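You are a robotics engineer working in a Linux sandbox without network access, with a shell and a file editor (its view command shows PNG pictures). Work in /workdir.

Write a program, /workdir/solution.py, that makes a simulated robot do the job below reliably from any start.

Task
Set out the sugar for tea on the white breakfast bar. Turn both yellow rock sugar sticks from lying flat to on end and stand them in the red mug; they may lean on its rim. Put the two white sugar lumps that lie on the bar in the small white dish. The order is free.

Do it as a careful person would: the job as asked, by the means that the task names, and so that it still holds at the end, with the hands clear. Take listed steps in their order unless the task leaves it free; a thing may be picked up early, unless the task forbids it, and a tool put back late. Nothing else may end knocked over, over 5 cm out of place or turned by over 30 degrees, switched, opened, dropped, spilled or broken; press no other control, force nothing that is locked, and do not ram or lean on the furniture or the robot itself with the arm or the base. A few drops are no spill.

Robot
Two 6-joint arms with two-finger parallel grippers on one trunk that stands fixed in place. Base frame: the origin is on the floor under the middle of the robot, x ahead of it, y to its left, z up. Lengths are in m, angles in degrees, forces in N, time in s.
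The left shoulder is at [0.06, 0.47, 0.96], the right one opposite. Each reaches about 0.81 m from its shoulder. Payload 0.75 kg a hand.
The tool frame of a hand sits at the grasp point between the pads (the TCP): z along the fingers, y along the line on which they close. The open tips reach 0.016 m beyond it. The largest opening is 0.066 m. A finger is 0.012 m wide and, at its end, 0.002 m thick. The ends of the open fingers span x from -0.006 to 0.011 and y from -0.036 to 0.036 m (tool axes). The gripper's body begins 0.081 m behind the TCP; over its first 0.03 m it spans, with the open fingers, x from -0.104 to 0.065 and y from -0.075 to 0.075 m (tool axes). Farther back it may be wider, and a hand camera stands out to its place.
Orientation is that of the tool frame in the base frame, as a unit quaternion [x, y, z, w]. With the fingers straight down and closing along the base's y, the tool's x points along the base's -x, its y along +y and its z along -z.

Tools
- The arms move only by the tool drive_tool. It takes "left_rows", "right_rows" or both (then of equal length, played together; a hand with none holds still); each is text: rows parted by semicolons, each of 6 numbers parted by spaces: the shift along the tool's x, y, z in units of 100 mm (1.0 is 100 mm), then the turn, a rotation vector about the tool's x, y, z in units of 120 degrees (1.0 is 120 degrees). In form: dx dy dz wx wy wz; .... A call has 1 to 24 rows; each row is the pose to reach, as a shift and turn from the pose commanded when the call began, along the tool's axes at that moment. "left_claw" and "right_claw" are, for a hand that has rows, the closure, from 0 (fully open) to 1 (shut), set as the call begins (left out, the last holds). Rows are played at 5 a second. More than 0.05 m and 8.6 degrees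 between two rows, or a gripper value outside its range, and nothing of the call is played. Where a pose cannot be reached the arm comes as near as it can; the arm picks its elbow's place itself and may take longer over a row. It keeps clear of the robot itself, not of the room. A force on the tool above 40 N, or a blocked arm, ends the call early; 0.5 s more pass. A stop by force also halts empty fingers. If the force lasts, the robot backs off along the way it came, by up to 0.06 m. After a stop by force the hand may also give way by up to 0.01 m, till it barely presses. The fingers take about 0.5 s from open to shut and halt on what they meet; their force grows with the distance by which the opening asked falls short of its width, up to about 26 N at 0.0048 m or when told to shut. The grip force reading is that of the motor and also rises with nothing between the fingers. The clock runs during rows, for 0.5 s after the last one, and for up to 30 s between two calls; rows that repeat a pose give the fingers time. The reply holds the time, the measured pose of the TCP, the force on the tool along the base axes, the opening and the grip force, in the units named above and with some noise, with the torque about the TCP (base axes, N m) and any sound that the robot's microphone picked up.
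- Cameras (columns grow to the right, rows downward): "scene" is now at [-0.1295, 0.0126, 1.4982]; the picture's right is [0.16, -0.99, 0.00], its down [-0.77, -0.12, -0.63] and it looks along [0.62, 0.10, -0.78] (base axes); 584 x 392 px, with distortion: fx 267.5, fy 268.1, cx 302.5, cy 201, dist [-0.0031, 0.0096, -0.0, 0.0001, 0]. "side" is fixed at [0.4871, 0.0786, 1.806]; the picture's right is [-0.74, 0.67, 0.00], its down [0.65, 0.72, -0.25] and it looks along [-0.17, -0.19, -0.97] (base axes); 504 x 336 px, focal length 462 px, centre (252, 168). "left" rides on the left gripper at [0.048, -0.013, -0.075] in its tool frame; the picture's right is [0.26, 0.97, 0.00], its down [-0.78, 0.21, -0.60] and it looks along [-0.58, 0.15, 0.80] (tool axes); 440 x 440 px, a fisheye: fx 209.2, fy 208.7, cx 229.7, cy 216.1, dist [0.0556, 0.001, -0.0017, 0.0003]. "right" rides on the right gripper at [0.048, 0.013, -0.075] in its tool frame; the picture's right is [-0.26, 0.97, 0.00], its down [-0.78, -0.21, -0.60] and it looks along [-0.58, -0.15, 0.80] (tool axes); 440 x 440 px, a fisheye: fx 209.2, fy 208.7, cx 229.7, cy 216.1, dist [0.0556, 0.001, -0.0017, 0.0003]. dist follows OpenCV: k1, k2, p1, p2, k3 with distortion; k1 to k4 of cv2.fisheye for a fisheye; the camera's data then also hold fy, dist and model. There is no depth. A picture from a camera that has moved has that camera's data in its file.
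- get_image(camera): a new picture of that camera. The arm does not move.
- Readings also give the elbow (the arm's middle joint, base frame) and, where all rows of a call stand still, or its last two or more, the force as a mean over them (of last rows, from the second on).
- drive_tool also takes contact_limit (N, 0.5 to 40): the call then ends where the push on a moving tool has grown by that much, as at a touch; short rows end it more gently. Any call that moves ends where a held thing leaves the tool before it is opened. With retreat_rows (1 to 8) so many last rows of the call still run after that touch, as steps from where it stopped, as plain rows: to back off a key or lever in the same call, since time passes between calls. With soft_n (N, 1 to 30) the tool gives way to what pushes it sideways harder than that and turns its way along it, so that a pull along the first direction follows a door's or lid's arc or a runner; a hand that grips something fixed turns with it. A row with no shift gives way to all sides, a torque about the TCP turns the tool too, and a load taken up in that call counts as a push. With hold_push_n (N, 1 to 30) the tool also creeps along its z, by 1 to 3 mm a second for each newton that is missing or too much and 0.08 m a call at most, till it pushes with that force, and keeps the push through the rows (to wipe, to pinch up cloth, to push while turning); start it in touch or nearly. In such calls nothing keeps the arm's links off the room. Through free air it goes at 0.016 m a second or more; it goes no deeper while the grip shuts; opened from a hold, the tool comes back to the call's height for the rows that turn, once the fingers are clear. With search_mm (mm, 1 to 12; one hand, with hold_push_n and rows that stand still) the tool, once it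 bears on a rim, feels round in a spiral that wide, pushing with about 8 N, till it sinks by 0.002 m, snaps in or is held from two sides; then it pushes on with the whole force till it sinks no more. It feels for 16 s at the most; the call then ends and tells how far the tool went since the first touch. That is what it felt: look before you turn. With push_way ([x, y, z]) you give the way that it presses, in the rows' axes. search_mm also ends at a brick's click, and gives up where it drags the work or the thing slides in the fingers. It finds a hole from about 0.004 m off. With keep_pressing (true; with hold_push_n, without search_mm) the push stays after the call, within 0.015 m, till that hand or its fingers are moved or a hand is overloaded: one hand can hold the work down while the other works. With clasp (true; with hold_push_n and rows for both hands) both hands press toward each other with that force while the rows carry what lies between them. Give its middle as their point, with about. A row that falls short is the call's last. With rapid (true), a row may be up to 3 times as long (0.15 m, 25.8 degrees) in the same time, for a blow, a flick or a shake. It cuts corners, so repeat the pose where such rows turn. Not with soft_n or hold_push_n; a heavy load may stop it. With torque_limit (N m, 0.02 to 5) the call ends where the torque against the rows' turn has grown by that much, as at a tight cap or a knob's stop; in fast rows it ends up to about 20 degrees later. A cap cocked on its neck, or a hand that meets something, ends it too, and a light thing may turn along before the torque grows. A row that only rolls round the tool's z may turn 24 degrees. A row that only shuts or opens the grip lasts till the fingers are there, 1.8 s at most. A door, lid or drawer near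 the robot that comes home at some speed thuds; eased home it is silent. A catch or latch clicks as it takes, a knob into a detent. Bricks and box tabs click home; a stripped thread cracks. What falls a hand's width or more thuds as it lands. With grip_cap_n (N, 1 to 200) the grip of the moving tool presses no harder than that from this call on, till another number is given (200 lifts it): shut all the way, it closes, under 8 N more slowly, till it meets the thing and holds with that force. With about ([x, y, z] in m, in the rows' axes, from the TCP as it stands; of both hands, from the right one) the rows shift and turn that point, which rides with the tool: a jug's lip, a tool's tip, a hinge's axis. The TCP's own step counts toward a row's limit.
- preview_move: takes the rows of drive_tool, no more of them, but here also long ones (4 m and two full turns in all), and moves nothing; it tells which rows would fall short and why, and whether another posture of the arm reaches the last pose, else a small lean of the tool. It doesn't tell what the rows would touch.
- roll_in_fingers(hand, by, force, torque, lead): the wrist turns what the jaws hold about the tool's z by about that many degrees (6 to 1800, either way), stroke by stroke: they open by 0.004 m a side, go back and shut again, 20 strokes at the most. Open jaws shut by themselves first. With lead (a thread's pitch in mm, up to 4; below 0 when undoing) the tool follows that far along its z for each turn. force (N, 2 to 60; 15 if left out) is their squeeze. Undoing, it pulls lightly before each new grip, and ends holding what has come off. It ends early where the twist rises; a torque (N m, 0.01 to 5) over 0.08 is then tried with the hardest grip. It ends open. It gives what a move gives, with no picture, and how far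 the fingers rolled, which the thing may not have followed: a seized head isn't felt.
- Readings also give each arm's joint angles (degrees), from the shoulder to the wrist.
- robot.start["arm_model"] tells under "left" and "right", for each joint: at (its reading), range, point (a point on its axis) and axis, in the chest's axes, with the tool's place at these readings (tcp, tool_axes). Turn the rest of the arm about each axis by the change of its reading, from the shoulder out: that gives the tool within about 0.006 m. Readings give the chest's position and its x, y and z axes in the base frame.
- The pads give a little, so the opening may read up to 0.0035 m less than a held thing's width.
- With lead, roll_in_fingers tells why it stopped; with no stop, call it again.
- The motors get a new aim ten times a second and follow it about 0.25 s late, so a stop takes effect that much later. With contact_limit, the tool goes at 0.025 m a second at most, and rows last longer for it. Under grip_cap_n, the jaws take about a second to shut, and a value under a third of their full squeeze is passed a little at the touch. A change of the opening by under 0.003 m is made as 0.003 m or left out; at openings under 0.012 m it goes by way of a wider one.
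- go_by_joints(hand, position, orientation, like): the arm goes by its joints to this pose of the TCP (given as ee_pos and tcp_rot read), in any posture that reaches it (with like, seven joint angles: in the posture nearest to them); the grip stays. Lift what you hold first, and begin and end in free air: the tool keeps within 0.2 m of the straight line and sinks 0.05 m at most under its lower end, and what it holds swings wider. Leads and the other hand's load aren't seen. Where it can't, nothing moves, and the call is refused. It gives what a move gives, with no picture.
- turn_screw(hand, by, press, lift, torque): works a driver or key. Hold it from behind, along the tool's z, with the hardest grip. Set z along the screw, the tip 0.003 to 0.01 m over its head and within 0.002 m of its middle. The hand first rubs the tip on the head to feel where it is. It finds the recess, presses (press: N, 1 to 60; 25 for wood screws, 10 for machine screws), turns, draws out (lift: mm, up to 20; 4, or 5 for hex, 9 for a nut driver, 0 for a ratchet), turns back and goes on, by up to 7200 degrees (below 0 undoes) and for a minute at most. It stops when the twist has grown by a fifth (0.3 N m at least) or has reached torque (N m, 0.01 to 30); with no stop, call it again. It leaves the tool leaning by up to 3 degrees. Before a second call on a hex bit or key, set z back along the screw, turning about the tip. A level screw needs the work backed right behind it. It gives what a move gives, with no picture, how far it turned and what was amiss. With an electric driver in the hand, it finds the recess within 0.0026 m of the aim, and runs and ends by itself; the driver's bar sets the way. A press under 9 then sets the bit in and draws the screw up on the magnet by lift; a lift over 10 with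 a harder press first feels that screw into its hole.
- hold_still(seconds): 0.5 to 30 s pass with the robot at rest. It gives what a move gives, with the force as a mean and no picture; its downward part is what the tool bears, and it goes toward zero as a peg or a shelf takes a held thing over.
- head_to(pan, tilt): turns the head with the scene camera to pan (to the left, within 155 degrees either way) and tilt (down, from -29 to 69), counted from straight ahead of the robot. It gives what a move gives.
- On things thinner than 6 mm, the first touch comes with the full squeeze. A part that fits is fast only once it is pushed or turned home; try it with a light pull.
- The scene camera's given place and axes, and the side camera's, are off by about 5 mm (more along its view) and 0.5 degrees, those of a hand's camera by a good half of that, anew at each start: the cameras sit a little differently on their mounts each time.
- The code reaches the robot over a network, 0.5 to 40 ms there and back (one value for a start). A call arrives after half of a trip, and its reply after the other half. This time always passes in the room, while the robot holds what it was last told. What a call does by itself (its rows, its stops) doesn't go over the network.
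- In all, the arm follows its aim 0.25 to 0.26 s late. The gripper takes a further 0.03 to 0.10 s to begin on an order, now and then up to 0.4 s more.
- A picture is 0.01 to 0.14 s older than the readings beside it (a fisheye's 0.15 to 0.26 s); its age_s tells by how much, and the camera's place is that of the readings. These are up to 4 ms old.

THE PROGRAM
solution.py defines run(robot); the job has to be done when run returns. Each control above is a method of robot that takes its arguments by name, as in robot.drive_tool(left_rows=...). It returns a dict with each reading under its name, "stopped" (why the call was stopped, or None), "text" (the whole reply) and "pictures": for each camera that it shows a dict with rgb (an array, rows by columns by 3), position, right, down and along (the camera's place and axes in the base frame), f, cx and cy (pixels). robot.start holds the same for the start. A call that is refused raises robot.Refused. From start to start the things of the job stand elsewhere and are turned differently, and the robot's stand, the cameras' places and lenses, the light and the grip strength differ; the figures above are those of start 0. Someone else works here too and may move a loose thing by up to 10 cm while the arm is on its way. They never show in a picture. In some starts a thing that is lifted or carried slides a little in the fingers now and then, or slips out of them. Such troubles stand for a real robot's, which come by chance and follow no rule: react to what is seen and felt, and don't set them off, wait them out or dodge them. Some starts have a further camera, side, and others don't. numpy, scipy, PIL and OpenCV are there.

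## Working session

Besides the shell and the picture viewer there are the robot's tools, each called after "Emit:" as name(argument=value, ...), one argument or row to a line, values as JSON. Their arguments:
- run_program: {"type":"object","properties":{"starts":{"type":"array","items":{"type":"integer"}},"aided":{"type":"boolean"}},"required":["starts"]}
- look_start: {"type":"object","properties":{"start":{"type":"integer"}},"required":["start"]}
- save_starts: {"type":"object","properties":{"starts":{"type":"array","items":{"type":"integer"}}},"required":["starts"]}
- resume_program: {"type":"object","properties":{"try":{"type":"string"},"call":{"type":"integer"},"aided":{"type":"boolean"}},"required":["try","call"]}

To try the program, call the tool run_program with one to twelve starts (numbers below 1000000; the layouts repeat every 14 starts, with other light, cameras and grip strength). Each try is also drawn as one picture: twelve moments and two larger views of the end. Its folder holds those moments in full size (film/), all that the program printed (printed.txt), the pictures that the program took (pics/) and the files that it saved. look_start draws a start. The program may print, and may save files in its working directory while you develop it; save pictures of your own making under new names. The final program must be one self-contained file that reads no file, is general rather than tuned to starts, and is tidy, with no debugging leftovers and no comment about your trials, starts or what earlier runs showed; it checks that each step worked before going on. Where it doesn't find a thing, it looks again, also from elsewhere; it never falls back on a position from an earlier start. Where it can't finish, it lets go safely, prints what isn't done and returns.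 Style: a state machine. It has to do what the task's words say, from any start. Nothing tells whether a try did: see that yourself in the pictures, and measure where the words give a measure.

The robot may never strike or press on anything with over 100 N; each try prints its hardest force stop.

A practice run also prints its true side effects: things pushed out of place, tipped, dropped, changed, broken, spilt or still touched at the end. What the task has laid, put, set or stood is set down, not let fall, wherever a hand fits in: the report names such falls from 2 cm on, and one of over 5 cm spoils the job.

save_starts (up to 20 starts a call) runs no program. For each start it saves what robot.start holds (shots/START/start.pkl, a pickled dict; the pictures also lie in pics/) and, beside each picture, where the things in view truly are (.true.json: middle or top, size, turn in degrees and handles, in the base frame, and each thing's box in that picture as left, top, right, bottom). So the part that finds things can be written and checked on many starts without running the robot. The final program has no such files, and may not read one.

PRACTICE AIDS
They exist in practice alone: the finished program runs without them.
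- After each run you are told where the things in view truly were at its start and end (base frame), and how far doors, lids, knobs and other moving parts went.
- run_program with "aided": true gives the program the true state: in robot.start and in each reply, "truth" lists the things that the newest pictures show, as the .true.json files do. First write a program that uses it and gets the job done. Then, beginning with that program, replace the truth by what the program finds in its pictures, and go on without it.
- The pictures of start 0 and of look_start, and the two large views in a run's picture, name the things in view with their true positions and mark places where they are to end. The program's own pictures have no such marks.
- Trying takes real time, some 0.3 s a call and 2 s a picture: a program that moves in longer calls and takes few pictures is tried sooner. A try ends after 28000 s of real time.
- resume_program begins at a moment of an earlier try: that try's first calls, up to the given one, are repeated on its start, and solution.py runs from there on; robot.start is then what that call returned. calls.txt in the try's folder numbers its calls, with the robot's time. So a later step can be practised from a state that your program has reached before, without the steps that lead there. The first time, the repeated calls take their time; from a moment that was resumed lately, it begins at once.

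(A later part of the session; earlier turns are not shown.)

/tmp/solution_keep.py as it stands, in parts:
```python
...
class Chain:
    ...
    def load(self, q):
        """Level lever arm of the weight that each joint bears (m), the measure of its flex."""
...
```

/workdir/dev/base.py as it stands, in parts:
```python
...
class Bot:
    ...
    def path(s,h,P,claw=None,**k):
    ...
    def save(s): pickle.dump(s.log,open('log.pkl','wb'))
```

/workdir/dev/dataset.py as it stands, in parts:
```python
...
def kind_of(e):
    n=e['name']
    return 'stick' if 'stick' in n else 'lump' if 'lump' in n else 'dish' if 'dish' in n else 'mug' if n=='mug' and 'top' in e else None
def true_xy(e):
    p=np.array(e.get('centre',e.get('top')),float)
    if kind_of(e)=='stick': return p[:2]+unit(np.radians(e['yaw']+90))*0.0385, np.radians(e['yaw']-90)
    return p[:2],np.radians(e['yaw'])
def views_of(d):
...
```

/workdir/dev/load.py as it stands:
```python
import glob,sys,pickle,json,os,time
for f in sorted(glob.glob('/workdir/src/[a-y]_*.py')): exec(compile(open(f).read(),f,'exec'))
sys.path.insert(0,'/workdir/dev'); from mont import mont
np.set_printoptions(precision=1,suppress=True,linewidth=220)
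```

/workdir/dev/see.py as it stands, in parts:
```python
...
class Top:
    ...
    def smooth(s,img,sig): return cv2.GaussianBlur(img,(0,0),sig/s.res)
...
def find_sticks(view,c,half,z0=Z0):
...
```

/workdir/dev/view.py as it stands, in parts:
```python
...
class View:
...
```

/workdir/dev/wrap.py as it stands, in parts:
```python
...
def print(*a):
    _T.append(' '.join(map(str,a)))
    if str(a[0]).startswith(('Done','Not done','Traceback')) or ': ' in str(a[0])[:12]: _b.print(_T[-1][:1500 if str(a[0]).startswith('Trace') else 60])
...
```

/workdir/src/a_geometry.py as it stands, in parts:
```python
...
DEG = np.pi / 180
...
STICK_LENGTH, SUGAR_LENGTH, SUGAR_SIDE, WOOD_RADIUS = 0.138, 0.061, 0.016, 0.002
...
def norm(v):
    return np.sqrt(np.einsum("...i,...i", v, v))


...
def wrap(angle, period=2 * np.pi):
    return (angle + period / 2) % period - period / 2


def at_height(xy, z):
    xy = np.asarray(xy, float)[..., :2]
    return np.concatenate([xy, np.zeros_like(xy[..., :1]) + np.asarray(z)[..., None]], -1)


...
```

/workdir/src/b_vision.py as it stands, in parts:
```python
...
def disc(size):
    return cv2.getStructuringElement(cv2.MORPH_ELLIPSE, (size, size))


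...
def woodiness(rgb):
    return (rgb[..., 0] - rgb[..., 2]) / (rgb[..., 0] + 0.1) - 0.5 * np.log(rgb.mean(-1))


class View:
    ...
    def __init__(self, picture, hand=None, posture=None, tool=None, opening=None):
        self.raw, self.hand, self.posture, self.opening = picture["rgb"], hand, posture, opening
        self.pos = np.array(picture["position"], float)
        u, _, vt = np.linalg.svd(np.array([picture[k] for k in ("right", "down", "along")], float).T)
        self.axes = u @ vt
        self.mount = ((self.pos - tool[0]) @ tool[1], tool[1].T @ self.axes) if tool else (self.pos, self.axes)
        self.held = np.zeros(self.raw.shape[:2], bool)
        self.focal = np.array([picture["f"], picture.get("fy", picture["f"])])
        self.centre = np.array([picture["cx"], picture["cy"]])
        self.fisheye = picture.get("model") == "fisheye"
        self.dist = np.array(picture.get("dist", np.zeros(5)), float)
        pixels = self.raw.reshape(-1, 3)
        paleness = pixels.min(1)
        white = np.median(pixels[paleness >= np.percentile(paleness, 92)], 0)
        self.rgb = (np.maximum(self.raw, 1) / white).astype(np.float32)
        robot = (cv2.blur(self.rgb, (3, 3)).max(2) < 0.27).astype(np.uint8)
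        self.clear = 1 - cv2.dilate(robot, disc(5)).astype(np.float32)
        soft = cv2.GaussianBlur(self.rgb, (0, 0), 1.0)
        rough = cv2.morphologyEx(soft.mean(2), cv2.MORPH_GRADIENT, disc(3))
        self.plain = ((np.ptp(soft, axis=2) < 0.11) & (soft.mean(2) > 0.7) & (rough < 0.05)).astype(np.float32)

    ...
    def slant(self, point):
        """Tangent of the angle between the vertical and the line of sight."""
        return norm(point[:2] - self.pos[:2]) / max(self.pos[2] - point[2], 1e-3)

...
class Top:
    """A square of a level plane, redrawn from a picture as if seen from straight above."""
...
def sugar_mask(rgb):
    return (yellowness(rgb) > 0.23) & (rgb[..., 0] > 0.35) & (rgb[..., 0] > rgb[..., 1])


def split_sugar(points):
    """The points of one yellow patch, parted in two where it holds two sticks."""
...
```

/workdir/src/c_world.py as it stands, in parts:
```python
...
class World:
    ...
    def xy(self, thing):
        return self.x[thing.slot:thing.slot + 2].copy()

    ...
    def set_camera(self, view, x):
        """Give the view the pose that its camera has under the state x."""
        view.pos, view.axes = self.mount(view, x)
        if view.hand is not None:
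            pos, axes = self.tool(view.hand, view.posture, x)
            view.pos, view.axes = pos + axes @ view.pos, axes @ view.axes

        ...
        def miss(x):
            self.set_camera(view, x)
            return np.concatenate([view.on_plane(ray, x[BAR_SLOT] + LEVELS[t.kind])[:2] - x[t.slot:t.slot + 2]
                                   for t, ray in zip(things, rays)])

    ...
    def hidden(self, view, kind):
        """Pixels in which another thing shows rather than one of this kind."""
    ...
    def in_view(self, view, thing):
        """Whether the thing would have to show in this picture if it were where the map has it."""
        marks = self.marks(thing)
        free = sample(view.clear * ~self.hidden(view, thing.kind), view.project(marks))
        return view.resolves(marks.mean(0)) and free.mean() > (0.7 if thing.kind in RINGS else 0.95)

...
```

View /workdir/runs/024_start533/film.png

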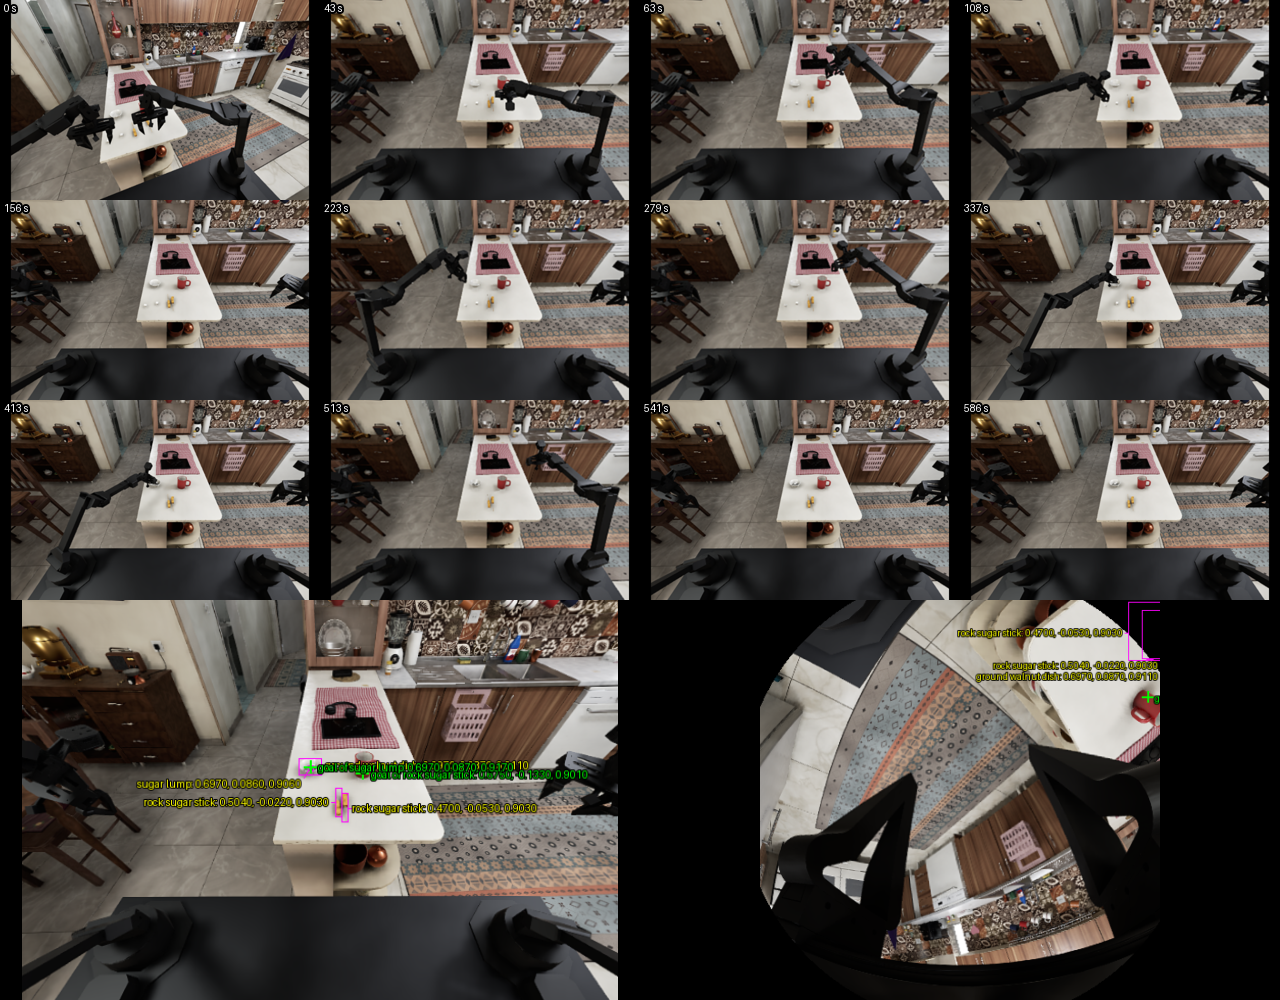

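```bash
cd /workdir && export OMP_NUM_THREADS=1 && python3 dev/pics.py runs/024_start533 17 63 74 175 178 180 230 232 237 && cat dev/dataset.py | head -70; ls dev
```

```text
exec(open('/workdir/dev/load.py').read())
def kind_of(e):
    n=e['name']
    return 'stick' if 'stick' in n else 'lump' if 'lump' in n else 'dish' if 'dish' in n else 'mug' if n=='mug' and 'top' in e else None
def true_xy(e):
    p=np.array(e.get('centre',e.get('top')),float)
    if kind_of(e)=='stick': return p[:2]+unit(np.radians(e['yaw']+90))*0.0385, np.radians(e['yaw']-90)
    return p[:2],np.radians(e['yaw'])
def views_of(d):
    log=pickle.load(open(d+'/log.pkl','rb')); start=log[0][2]
    W=World({h:Chain(start['arm_model'][h],start['chest position']) for h in HANDS})
    class R: pass
    R.start=start
    arms={h:Arm(R,W,h) for h in HANDS}; way={h:np.zeros(6) for h in HANDS}
    notes=[i for i,e in enumerate(log) if e[0]=='note']
    for i in notes:
        o=log[i][1]['x']
        if len(o)==63:
            def conv(h,own):
                c=W.models[h]; q=log[i][1].get('q')
                return np.r_[own[:6]+own[10:16],np.zeros(5)]
            log[i][1]['x']=np.r_[conv('left',o[:16]),conv('right',o[19:35]),o[16:19]@arms['left'].mount[1],0,0,0,o[35:38]@arms['right'].mount[1],0,0,0,o[38:]]
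    for i,(name,k,r) in enumerate(log):
        if name=='note':
            cam=log[i-1][1]['camera']; pic=log[i-1][2]['pictures'][cam]
            later=[j for j in notes if j>i]
            a=arms.get(cam)
            v=View(pic,cam,a.read,a.read_pose,a.opening) if a else View(pic)
            for t,(pl,rest) in zip(W.things,k['things']): t.place,t.rest=pl,rest
            W.x=k['x'].copy(); W.set_camera(v,W.x); k['T']=log[i-1][2].get('truth')
            yield W,v,k,(log[later[0]][1] if later else k),log[i-1][2].get('truth'),(way[cam].copy() if a else None),arms
        elif name not in('start','get_image'):
            for h,a in arms.items():
                old=a.read; a.take(r); way[h]=np.where(np.abs(a.read-old)>0.5*DEG,np.sign(a.read-old),way[h])
if __name__=='__main__':
  out=[]
  for d in sys.argv[2:]:
    for W,v,k,nxt,truth,way,arms in views_of(d):
        if v.hand is None: continue
        W.x=nxt['x'].copy(); W.set_camera(v,W.x)
        if k['hold']:
            kind='lump' if k['piece']<4 else 'stick'
            v.held=v.silhouette(carried(*k['pose'],carried(*k['hold'][:2],SUGAR_BOX[kind]*[1.1,1.3,1.3])),2)
        S=[]
        for e in truth:
            kind=kind_of(e)
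            if not kind or (kind in('stick','lump') and (e['centre'][2]>0.9035)): continue
            xy,yaw=true_xy(e)
            if kind in('stick','lump') and k['hold'] and norm(xy-(k['pose'][0]+k['pose'][1]@k['hold'][0])[:2])<0.02: continue
            if not v.resolves(at_height(xy,W.bar_z+LEVELS[kind])): continue
            f=[s for s in W.detect(v,kind,xy,0.02) if norm(s.xy-xy)<0.018]
            if f: S.append((kind,xy,yaw,f[0]))
        cam=locate_camera(v,*v.mount,v.opening) if v.opening>0.064 else None
        out.append(dict(run=d,n=k['n'],hand=v.hand,q=v.posture,way=way,mount=v.mount,cam=cam,chain=W.models[v.hand].__dict__,S=[(a,b,c,s.__dict__) for a,b,c,s in S],held=k['hold'] is not None))
    print(d,len(out),sum(len(o['S']) for o in out),flush=True)
  pickle.dump(out,open(sys.argv[1],'wb'))
at.py
base.py
build.sh
cam.py
dataset.py
ed.py
exp1.py
exp2.py
exp3.py
exp4.py
fit2.py
fitmodel.py
force.py
fric.py
held.py
load.py
mont.py
moves.py
pics.py
see.py
steps.py
t_bar.py
t_chi.py
t_conf.py
t_count.py
t_detect.py
t_heldpics.py
t_hold.py
t_inhand.py
t_lump.py
t_plan.py
t_plan2.py
t_put.py
t_rel.py
t_replay.py
t_ring.py
t_scene.py
t_sight.py
t_stand.py
t_world.py
truepose.py
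two.sh
view.py
wrap.py
```

View /tmp/m.png

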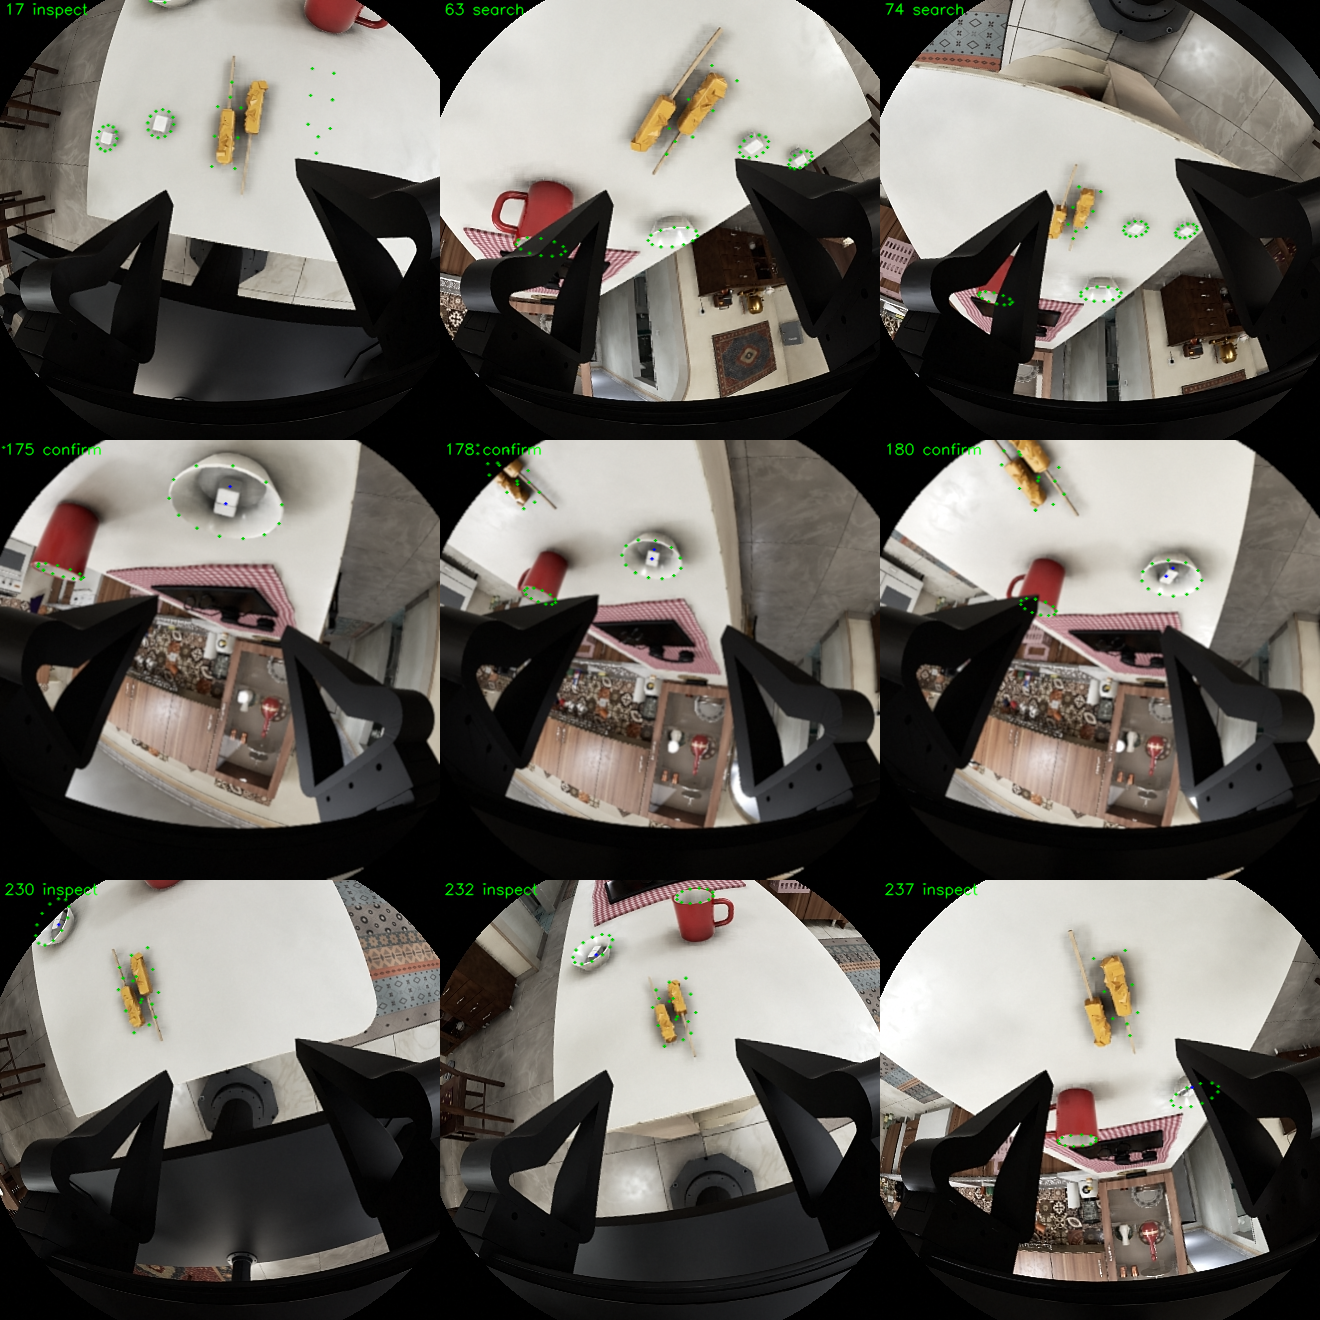

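```bash
cd /workdir && export OMP_NUM_THREADS=1 && cat dev/load.py && cat > dev/t_two.py <<'EOF'
exec(open('/workdir/dev/dataset.py').read().split("if __name__")[0])
from PIL import Image
want=list(map(int,sys.argv[2:])); ims=[]
for W,v,k,nxt,truth,way,arms in views_of(sys.argv[1]):
    if k['n'] not in want: continue
    W.x=nxt['x'].copy(); W.set_camera(v,W.x)
    c=np.array([0.487,-0.037])
    top=Top(v,c,0.1,0.001,W.bar_z+SUGAR_SIDE/2)
    m0=(sugar_mask(top.smooth(top.rgb,0.001))&top.ok).astype(np.uint8)
    m1=cv2.morphologyEx(cv2.morphologyEx(m0,cv2.MORPH_CLOSE,disc(11)),cv2.MORPH_OPEN,disc(9))
    _,lab,st,_=cv2.connectedComponentsWithStats(m1)
    f=find_sticks(v,c,0.06,W.bar_z)
    print(k['n'],v.hand,st[1:,4],[(np.round(s.xy*1000),round(s.yaw/DEG),round(float(s.score),2),s.sure) for s in f])
    for l in range(1,len(st)):
        for p in split_sugar(top.xy[lab==l]) if st[l,4]>1700 else [top.xy[lab==l]]:
            print('    ',len(p),np.sqrt(12*np.linalg.eigvalsh(np.cov(p.T)))*1000)
    im=(np.clip(top.rgb,0,1.1)*230).astype(np.uint8)
    ims.append(cv2.resize(np.vstack([im,np.dstack([m0*255,m1*120,m1*120])]),None,fx=1.5,fy=1.5,interpolation=cv2.INTER_NEAREST))
c=4; ims+=[ims[0]*0]*(-len(ims)%c)
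Image.fromarray(np.vstack([np.hstack(ims[i:i+c]) for i in range(0,len(ims),c)])).save('/tmp/m.png')
EOF
python3 dev/t_two.py runs/024_start533 17 20 21 23 63 230 232 237 240
```

```text
import glob,sys,pickle,json,os,time
for f in sorted(glob.glob('/workdir/src/[a-y]_*.py')): exec(compile(open(f).read(),f,'exec'))
sys.path.insert(0,'/workdir/dev'); from mont import mont
np.set_printoptions(precision=1,suppress=True,linewidth=220)
17 right [1128 1114] [(array([511., -52.]), -178, 0.23, np.False_), (array([467., -24.]), 5, 0.6, np.False_)]
     1128 [17.6 64.5]
     1114 [17.  64.5]
21 None [2593] [(array([465., -26.]), 4, 0.75, np.True_), (array([506., -52.]), 180, 0.13, np.False_)]
     1114 [17.5 62.7]
     1070 [16.6 64.8]
23 right [1404 1392] [(array([509., -53.]), -180, 0.78, np.False_), (array([466., -24.]), 2, 0.97, np.False_)]
     1404 [21.5 64. ]
     1392 [21.6 63.7]
63 right [1361 1382] [(array([511., -51.]), -180, 0.11, np.False_), (array([468., -23.]), 4, 0.98, np.False_)]
     1361 [20.  66.7]
     1382 [20.7 66.1]
230 right [1339 1321] [(array([509., -50.]), -181, 0.35, np.False_), (array([467., -22.]), 4, 0.97, np.False_)]
     1339 [20.1 65.2]
     1321 [20.  65.4]
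232 right [1197 1192] [(array([510., -49.]), -178, 0.07, np.False_), (array([467., -21.]), 4, 0.66, np.False_)]
     1197 [17.5 68.4]
     1192 [17.2 68.1]
237 right [1225 1192] [(array([511., -52.]), -180, 0.57, np.False_), (array([467., -24.]), 6, 0.51, np.False_)]
     1225 [17.9 68.4]
     1192 [17.2 68.5]
240 right [1457 1474] [(array([510., -52.]), -179, 0.65, np.False_), (array([466., -23.]), 2, 0.73, np.False_)]
     1457 [21.4 66.4]
     1474 [22.2 65.6]
```

View /tmp/m.png

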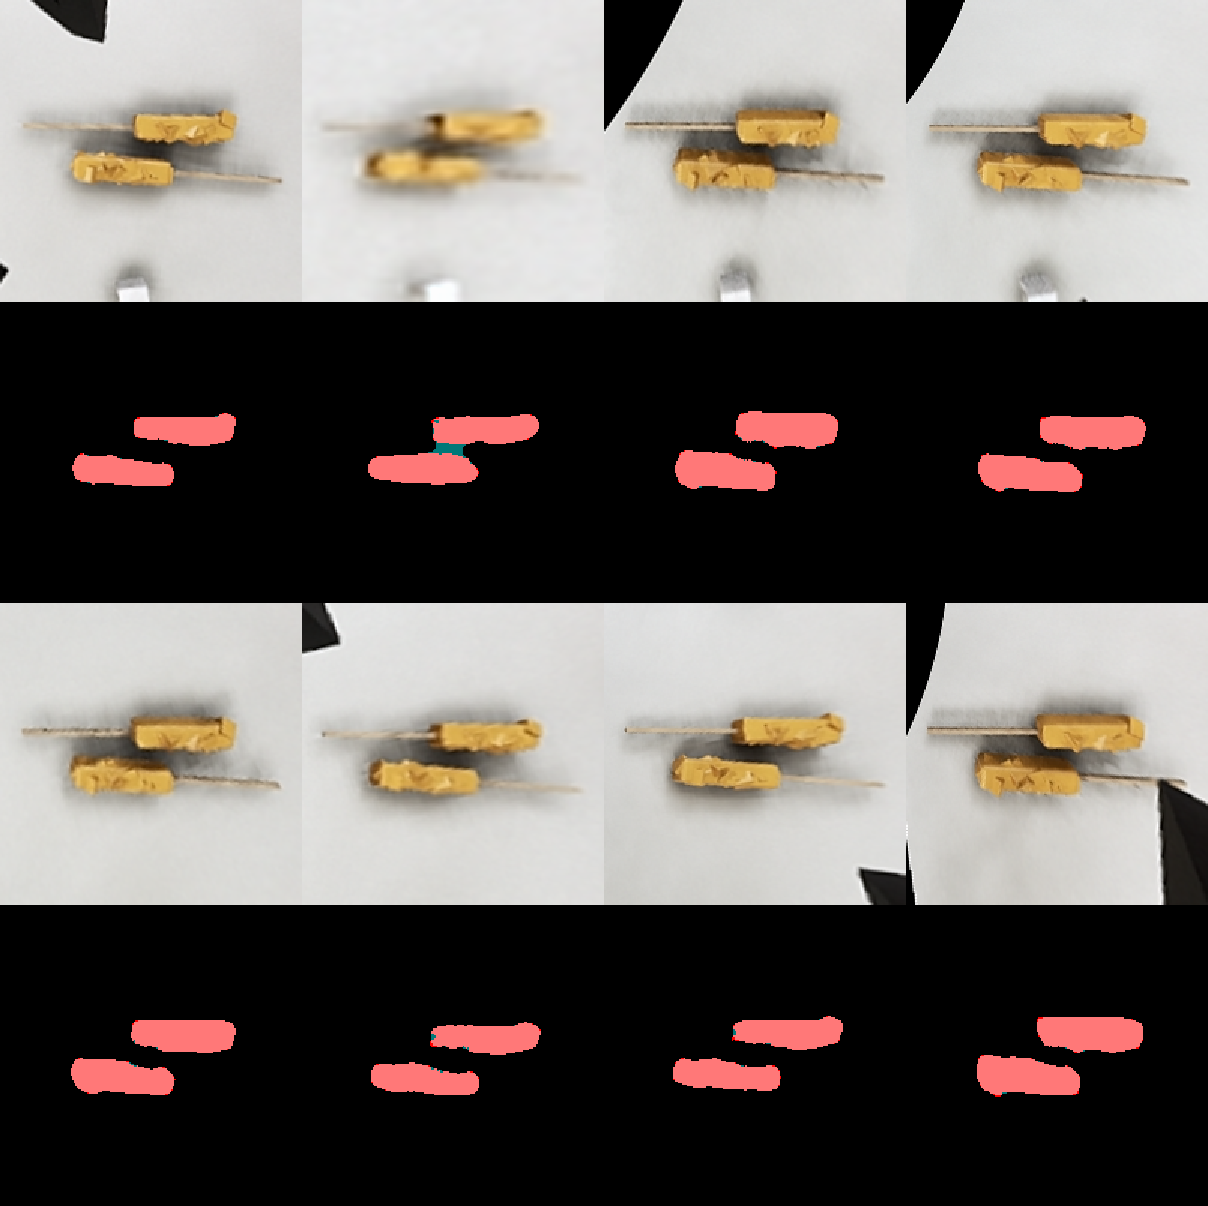

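```bash
cd /workdir && export OMP_NUM_THREADS=1 && cat > dev/t_dark.py <<'EOF'
exec(open('/workdir/dev/dataset.py').read().split("if __name__")[0])
from PIL import Image
ims=[]
for spec in sys.argv[1:]:
  d,ns=spec.split(':'); want=list(map(int,ns.split(',')))
  for W,v,k,nxt,truth,way,arms in views_of(glob.glob('runs/*start'+d)[-1]):
    if k['n'] not in want: continue
    m=cv2.blur(v.rgb,(3,3)).max(2)
    im=v.raw.copy(); im[m<0.27]=(255,0,0); im[m<0.2]=(0,200,0); im[m<0.15]=(0,0,255); im[m<0.1]=(0,0,90)
    if not v.hand: im=np.vstack([im[:,72:512],np.zeros((48,440,3),np.uint8)])
    ims.append(im)
c=3; ims+=[ims[0]*0]*(-len(ims)%c)
Image.fromarray(np.vstack([np.hstack(ims[i:i+c]) for i in range(0,len(ims),c)])).save('/tmp/m.png')
EOF
python3 dev/t_dark.py 533:17,23,63,126,127,130,175,240 421:32; cat dev/t_count.py dev/t_detect.py
```

```text
src=open('/workdir/dev/dataset.py').read().split("if __name__")[0]; exec(src)
from collections import Counter
C=Counter()
for d in sys.argv[2:]:
    for W,v,k,nxt,truth,way,arms in views_of(d):
        if not v.hand or '015_start4' in d: continue
        W.x=nxt['x'].copy(); W.set_camera(v,W.x)
        if k['hold']:
            if k['state']!='carry': continue
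            H=Hold(W.things[k['piece']],*k['hold']); v.held=np.any([v.silhouette(p,2) for p in H.body(k['pose'])],0)
        for t in (W.mug,W.dish):
            if t.place!='bar' or not W.in_view(v,t) or v.slant(W.foot(t)+UP*LEVELS[t.kind])>1.3: continue
            kind='stick' if t is W.mug else 'lump'
            if k['hold'] and (t is W.dish or k['piece']<4): continue
            if not any(kind_of(e)==t.kind for e in truth): continue
            M=[true_xy(e)[0] for e in truth if kind_of(e)==t.kind][0]
            if norm(M-W.xy(t))>0.015: continue
            n=sum(1 for u in W.pieces if u.kind==kind and u.rest is not None)
            f=len(W.contents(v,t)); main=k['state'] in('confirm','carry') and k['piece'] is not None and W.things[k['piece']].kind==kind
            C[(kind,'main' if main else 'other',n,f)]+=1
            if f>n or (main and f<n): print(d[5:],k['n'],k['state'],kind,n,f)
for k in sorted(C): print(k,C[k])
sys_argv=__import__('sys').argv
src=open('/workdir/dev/dataset.py').read().split("if __name__")[0]; exec(src)
from PIL import Image
KINDS=os.environ.get('K','mug,dish,lump,stick').split(',')
stat={}; crops=[]
def crop(v,p,label):
    uv=v.project(p); r=int(np.clip(0.075/v.grain(p),25,130))
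    im=cv2.getRectSubPix(v.raw,(2*r,2*r),tuple(map(float,uv))); im=cv2.resize(im,(160,160),interpolation=cv2.INTER_CUBIC)
    for i,l in enumerate(label.split('|')): cv2.putText(im,l,(1,10+11*i),0,0.36,(0,160,0),1,cv2.LINE_AA)
    crops.append(im)
for d in sys.argv[2:]:
    for W,v,k,nxt,truth,way,arms in views_of(d):
        W.x=nxt['x'].copy(); W.set_camera(v,W.x)
        if W.outline is None and v.hand is None: W.outline=find_bar(v,WORK_CENTRE,WORK_HALF+0.1,W.bar_z)
        if k['hold']:
            kind='lump' if k['piece']<4 else 'stick'
            v.held=v.silhouette(carried(*k['pose'],carried(*k['hold'][:2],SUGAR_BOX[kind]*[1.1,1.3,1.3])),2)
        for kind in KINDS:
            T=[true_xy(e) for e in truth if kind_of(e)==kind and (kind in RINGS or e['centre'][2]<0.9035)]
            tag=(kind,'hand' if v.hand else 'head'); S=stat.setdefault(tag,dict(hit=0,miss=0,false=0,err=[]))
            name='%s:%d'%(d.split('start')[-1],k['n'])
            for xy,yaw in T:
                if k['hold'] and kind not in RINGS and norm(xy-(k['pose'][0]+k['pose'][1]@k['hold'][0])[:2])<0.02: continue
                t=[t for t in W.things if t.kind==kind][0]; keep=W.x.copy(); W.x[t.slot:t.slot+3]=*xy,yaw*(kind not in RINGS)
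                p=at_height(xy,W.bar_z+LEVELS[kind]); inview=W.in_view(v,t); W.x=keep
                f=[s for s in W.detect(v,kind,xy,0.02) if norm(s.xy-xy)<0.018] if v.resolves(p) else []
                if f: S['hit']+=1
                elif inview or (v.hand is None and k['state']=='survey'): S['miss']+=1; crop(v,p,'%s %s|g%.1f s%.1f %s'%(name,kind,v.grain(p)*1000,v.slant(p),'' if inview else 'out'))
            if os.environ.get('F'):
                c,h=(WORK_CENTRE,WORK_HALF) if v.hand is None else (v.pos[:2]+v.axes[:2,2]*0.1,0.22)
                A=[true_xy(e)[0] for e in truth if kind_of(e)==kind]+[W.xy(t) for t in W.placed(kind)]
                for s in W.detect(v,kind,c,h):
                    if W.margin_on_bar(s.xy)>((0.02 if v.hand is None else 0.003) if kind=="lump" else 0.0) and not any(norm(s.xy-a)<0.02 for a in A):
                        S['false']+=1; crop(v,at_height(s.xy,W.bar_z+LEVELS[kind]),'%s %s|FALSE %.2f'%(name,kind,s.score))
for k,s in stat.items(): print(k,s['hit'],'miss',s['miss'],'false',s['false'])
if crops:
    crops+= [crops[0]*0]*(-len(crops)%10)
    Image.fromarray(np.vstack([np.hstack(crops[i:i+10]) for i in range(0,min(len(crops),80),10)])).save(sys.argv[1])
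```

View /tmp/m.png

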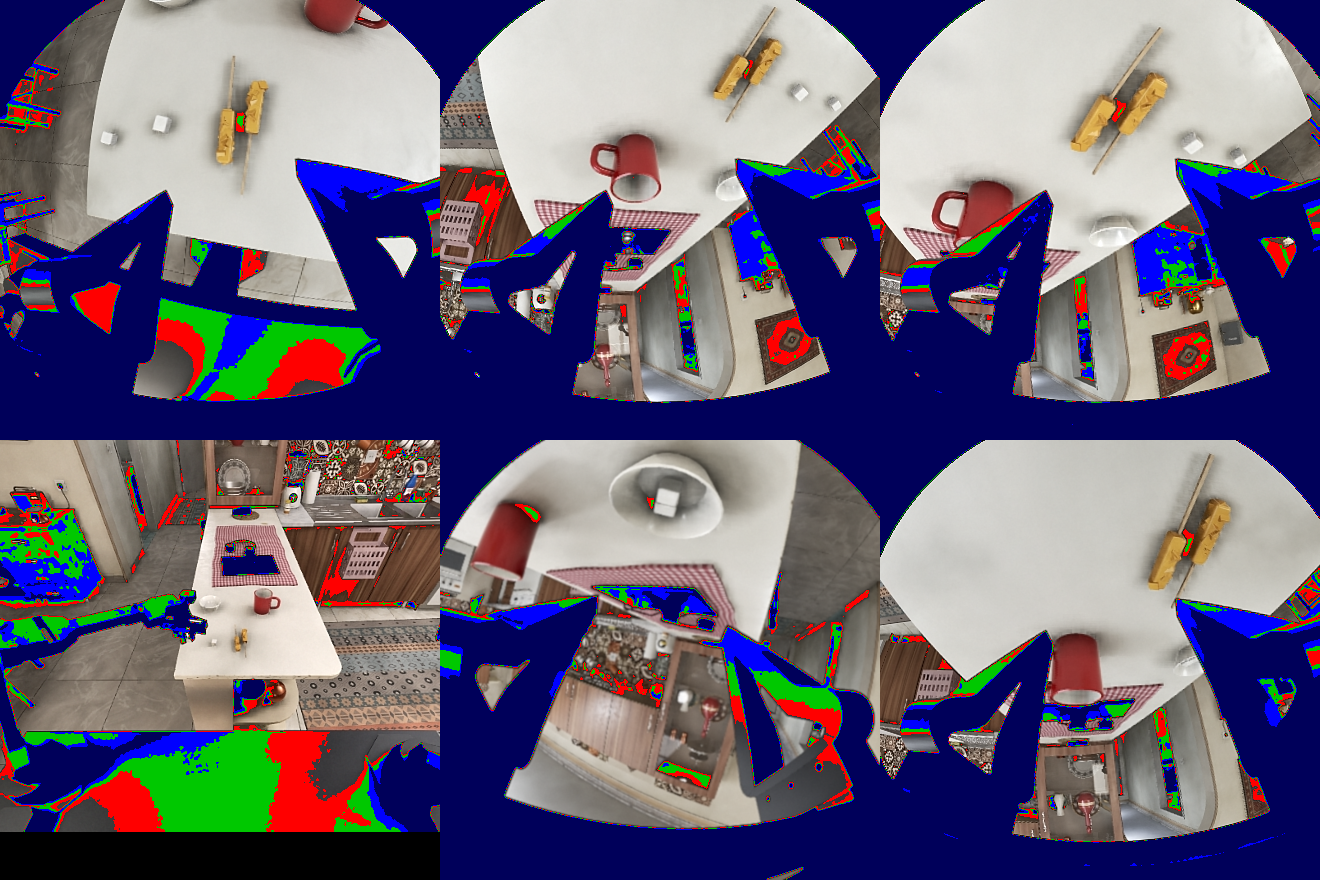

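```bash
cd /workdir && export OMP_NUM_THREADS=1 && cp -r src old/src_024 && cat dev/ed.py && ls runs/*/log.pkl | wc -l && ls -d runs/* | tr '\n' ' ' && python3 - <<'EOF'
import sys; sys.path.insert(0,'dev')
s=open('src/b_vision.py').read()
old='''        robot = (cv2.blur(self.rgb, (3, 3)).max(2) < 0.27).astype(np.uint8)
        self.clear = 1 - cv2.dilate(robot, disc(5)).astype(np.float32)
'''
new='''        dark = cv2.dilate((cv2.blur(self.rgb, (3, 3)).max(2) < 0.27).astype(np.uint8), disc(5))
        patches = cv2.connectedComponents(np.pad(dark, 1, constant_values=1))[1]
        self.clear = (patches != patches[0, 0])[1:-1, 1:-1].astype(np.float32)  # unlike shadows, the robot meets an edge
'''
assert old in s
open('src/b_vision.py','w').write(s.replace(old,new))
EOF
cat > dev/mk_sticks.py <<'EOF'
# cache: pictures with sticks lying in view, true camera pose from the filter, truth
exec(open('/workdir/dev/dataset.py').read().split("if __name__")[0])
out=[]
for d in sys.argv[2:]:
    for W,v,k,nxt,truth,way,arms in views_of(d):
        if not truth: continue
        W.x=nxt['x'].copy(); W.set_camera(v,W.x)
        if k['hold']: continue
        for e in truth:
            if kind_of(e)!='stick' or e['centre'][2]>0.9035: continue
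            xy,yaw=true_xy(e); t=W.things[4]; keep=W.x.copy(); W.x[t.slot:t.slot+3]=*xy,yaw
            iv=W.in_view(v,t); W.x=keep
            if iv: out.append(dict(name='%s:%d'%(d[5:],k['n']),pic=dict(rgb=v.raw,position=v.pos,right=v.axes[:,0],down=v.axes[:,1],along=v.axes[:,2],f=v.focal[0],fy=v.focal[1],cx=v.centre[0],cy=v.centre[1],model='fisheye' if v.fisheye else None,dist=v.dist),hand=v.hand,xy=xy,yaw=yaw,z=W.bar_z,hidden=np.packbits(W.hidden(v,'stick'))))
pickle.dump(out,open(sys.argv[1],'wb')); print(len(out))
EOF
(python3 dev/mk_sticks.py /tmp/st_a.pkl runs/024_* runs/023_* &  python3 dev/mk_sticks.py /tmp/st_b.pkl runs/022_* runs/020_* ; wait) 2>&1 | tail
```

```text
def sub(p,*pairs):
    s=open(p).read()
    for a,b in pairs:
        assert s.count(a)==1,(p,a,s.count(a))
        s=s.replace(a,b)
    open(p,'w').write(s)
def span(p,a,b,new):
    s=open(p).read(); i=s.index(a); j=s.index(b,i)
    open(p,'w').write(s[:i]+new+s[j:])
83
runs/003_start0 runs/004_start0 runs/004_start10 runs/004_start13 runs/007_start0 runs/008_start10 runs/009_start13 runs/010_start13 runs/011_start0 runs/011_start1 runs/011_start2 runs/011_start3 runs/011_start4 runs/011_start5 runs/012_start3 runs/013_start6 runs/013_start7 runs/014_start10 runs/014_start11 runs/014_start12 runs/014_start13 runs/014_start8 runs/014_start9 runs/015_start0 runs/015_start1 runs/015_start2 runs/015_start3 runs/015_start4 runs/015_start5 runs/015_start6 runs/016_start1 runs/016_start211 runs/016_start212 runs/016_start213 runs/016_start219 runs/016_start220 runs/016_start222 runs/016_start4 runs/017_start4 runs/018_start1 runs/018_start211 runs/018_start212 runs/018_start213 runs/018_start219 runs/018_start220 runs/018_start222 runs/019_start219 runs/020_start300 runs/020_start301 runs/020_start302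 runs/020_start303 runs/020_start304 runs/020_start305 runs/020_start306 runs/020_start307 runs/020_start308 runs/020_start309 runs/020_start310 runs/020_start311 runs/021_start307 runs/022_start407 runs/022_start408 runs/022_start409 runs/022_start411 runs/022_start412 runs/022_start413 runs/022_start414 runs/022_start415 runs/022_start416 runs/022_start417 runs/022_start418 runs/022_start421 runs/023_start421 runs/024_start504 runs/024_start505 runs/024_start506 runs/024_start507 runs/024_start510 runs/024_start513 runs/024_start514 runs/024_start516 runs/024_start519 runs/024_start520 runs/024_start527 runs/024_start533 326
515
```

```bash
cd /workdir && export OMP_NUM_THREADS=1 && cat > dev/t_sticks.py <<'EOF'
exec(open('/workdir/dev/load.py').read())
D=pickle.load(open('/tmp/st_a.pkl','rb'))+pickle.load(open('/tmp/st_b.pkl','rb'))
def bench(tag):
    R={'hand':[],'head':[]}; miss=[]
    for o in D:
        v=View(o['pic'],o['hand']); hid=np.unpackbits(o['hidden'])[:v.clear.size].reshape(v.clear.shape)>0
        f=[s for s in find_sticks(v,o['xy'],0.02,o['z'],hid) if norm(s.xy-o['xy'])<0.012]
        if f and f[0].sure: R['hand' if o['hand'] else 'head'].append((wrap(f[0].yaw-o['yaw'])/DEG,f[0].score,f[0].end is not None,len(f[0].outline)))
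        else: miss.append(o['name'][9:]+('' if o['hand'] else 'H')+('(%.2f)'%f[0].score if f else ''))
    for k,r in R.items():
        r=np.array(r); ok=np.abs(r[:,0])<20
        print(tag,k,len(r),'flipped',(~ok).sum(),'yaw rms %.2f'%np.sqrt(np.mean(r[ok,0]**2)),'score p2,10,50',np.round(np.percentile(r[:,1],[2,10,50])*100),'end %.2f'%r[:,2].mean())
    print('  miss',' '.join(miss),flush=True)
for w in sys.argv[1:]:
    if w!='src':
        def woodiness(rgb,w=float(w)): return (rgb[..., 0] - rgb[..., 2]) / (rgb[..., 0] + 0.1) - w * np.log(rgb.mean(-1))
    bench(w)
EOF
(python3 dev/t_sticks.py 0.5 0.25 > /tmp/a.txt & python3 dev/t_sticks.py 0.12 0 > /tmp/b.txt; wait); cat /tmp/a.txt /tmp/b.txt
```

```text
0.5 hand 441 flipped 0 yaw rms 1.36 score p2,10,50 [43. 63. 93.] end 0.75
0.5 head 326 flipped 0 yaw rms 1.01 score p2,10,50 [48. 70. 86.] end 0.94
  miss 504:11 504:40 504:71 505:5H 506:6H 506:7H 506:48H 506:98 514:5H 514:5H 514:6H 514:6H 516:5H 516:6H 520:7H 520:71 533:21H(0.12) 533:33 533:59H(0.18) 533:87 533:111H(0.17) 533:144H(0.15) 533:182H(0.10) 533:184 533:191 533:196 533:227H(0.09) 533:235H(0.17) 533:243H(0.15) 408:7 408:38 408:46 408:54 408:113H 409:13 409:77(1.00) 413:182 414:4H 414:4H 414:5H 417:6H 417:6H 417:18 418:5H 418:5H 418:6H 418:6H 301:4H 301:4H 301:37 301:69 303:4H 303:4H 303:5H 303:5H 305:43 306:4H 307:5H 307:5H 307:6H 307:6H 307:75 308:10 308:10 308:40 308:44 308:46(0.52) 310:4H 310:4H 310:5H 310:10 310:39 310:41H 311:10
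0.25 hand 442 flipped 0 yaw rms 1.25 score p2,10,50 [46. 66. 94.] end 0.76
0.25 head 334 flipped 0 yaw rms 0.92 score p2,10,50 [33. 59. 77.] end 0.93
  miss 504:11 504:40 504:71 505:5H 506:6H 506:7H 506:48H 506:98 514:5H 514:5H 514:6H 514:6H 516:5H 516:6H 520:7H 520:71 533:33 533:87 533:184 533:191 533:196 408:7 408:38 408:46 408:54 408:113H 409:13 409:77(0.99) 413:182 414:4H 414:4H 414:5H 417:6H 417:6H 417:18 418:5H 418:5H 418:6H 418:6H 301:4H 301:4H 301:37 301:69 303:4H 303:4H 303:5H 303:5H 305:43 306:4H 307:5H 307:5H 307:6H 307:6H 307:75 308:10 308:10 308:40 308:44 310:4H 310:4H 310:5H 310:10 310:39 310:41H 311:10
0.12 hand 442 flipped 0 yaw rms 1.14 score p2,10,50 [52. 67. 95.] end 0.77
0.12 head 334 flipped 0 yaw rms 0.84 score p2,10,50 [40. 52. 69.] end 0.88
  miss 504:11 504:40 504:71 505:5H 506:6H 506:7H 506:48H 506:98 514:5H 514:5H 514:6H 514:6H 516:5H 516:6H 520:7H 520:71 533:33 533:87 533:184 533:191 533:196 408:7 408:38 408:46 408:54 408:113H 409:13 409:77(0.99) 413:182 414:4H 414:4H 414:5H 417:6H 417:6H 417:18 418:5H 418:5H 418:6H 418:6H 301:4H 301:4H 301:37 301:69 303:4H 303:4H 303:5H 303:5H 305:43 306:4H 307:5H 307:5H 307:6H 307:6H 307:75 308:10 308:10 308:40 308:44 310:4H 310:4H 310:5H 310:10 310:39 310:41H 311:10
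0 hand 442 flipped 0 yaw rms 1.04 score p2,10,50 [51. 69. 95.] end 0.78
0 head 334 flipped 0 yaw rms 0.75 score p2,10,50 [39. 43. 58.] end 0.63
  miss 504:11 504:40 504:71 505:5H 506:6H 506:7H 506:48H 506:98 514:5H 514:5H 514:6H 514:6H 516:5H 516:6H 520:7H 520:71 533:33 533:87 533:184 533:191 533:196 408:7 408:38 408:46 408:54 408:113H 409:13 409:77(0.98) 413:182 414:4H 414:4H 414:5H 417:6H 417:6H 417:18 418:5H 418:5H 418:6H 418:6H 301:4H 301:4H 301:37 301:69 303:4H 303:4H 303:5H 303:5H 305:43 306:4H 307:5H 307:5H 307:6H 307:6H 307:75 308:10 308:10 308:40 308:44 310:4H 310:4H 310:5H 310:10 310:39 310:41H 311:10
```

```bash
cd /workdir && export OMP_NUM_THREADS=1 && sed -i 's/(rgb\[..., 0\] + 0.1) - 0.5 \* np.log(rgb.mean(-1))/(rgb[..., 0] + 0.1) - 0.12 * np.log(rgb.mean(-1))/' src/b_vision.py && grep -n "0.12 \* np.log" src/b_vision.py && cat > dev/t_sticks2.py <<'EOF'
exec(open('/workdir/dev/load.py').read())
from PIL import Image
D=pickle.load(open('/tmp/st_a.pkl','rb'))+pickle.load(open('/tmp/st_b.pkl','rb')); ims=[]
for o in D:
    v=View(o['pic'],o['hand']); hid=np.unpackbits(o['hidden'])[:v.clear.size].reshape(v.clear.shape)>0
    F=find_sticks(v,o['xy'],0.035,o['z'],hid)
    f=[s for s in F if norm(s.xy-o['xy'])<0.02]
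    if f and f[0].sure: continue
    top=Top(v,o['xy'],0.08,0.001,o['z']+0.008,hid)
    m=(sugar_mask(top.smooth(top.rgb,0.001))&top.ok).astype(np.uint8)
    im=(np.clip(top.rgb,0,1.1)*230).astype(np.uint8); im[~top.ok]//=3
    im=np.hstack([im,np.dstack([m*255]*3)]); cv2.putText(im,o['name'][9:]+('' if o['hand'] else 'H')+' s%.1f'%v.slant(at_height(o['xy'],o['z'])),(165,12),0,0.4,(0,255,0)); ims.append(im)
print(len(ims)); c=4; ims+=[ims[0]*0]*(-len(ims)%c)
Image.fromarray(np.vstack([np.hstack(ims[i:i+c]) for i in range(0,len(ims),c)])).save('/tmp/m.png')
EOF
python3 dev/t_sticks2.py
```

```text
29:    return (rgb[..., 0] - rgb[..., 2]) / (rgb[..., 0] + 0.1) - 0.12 * np.log(rgb.mean(-1))
36
```

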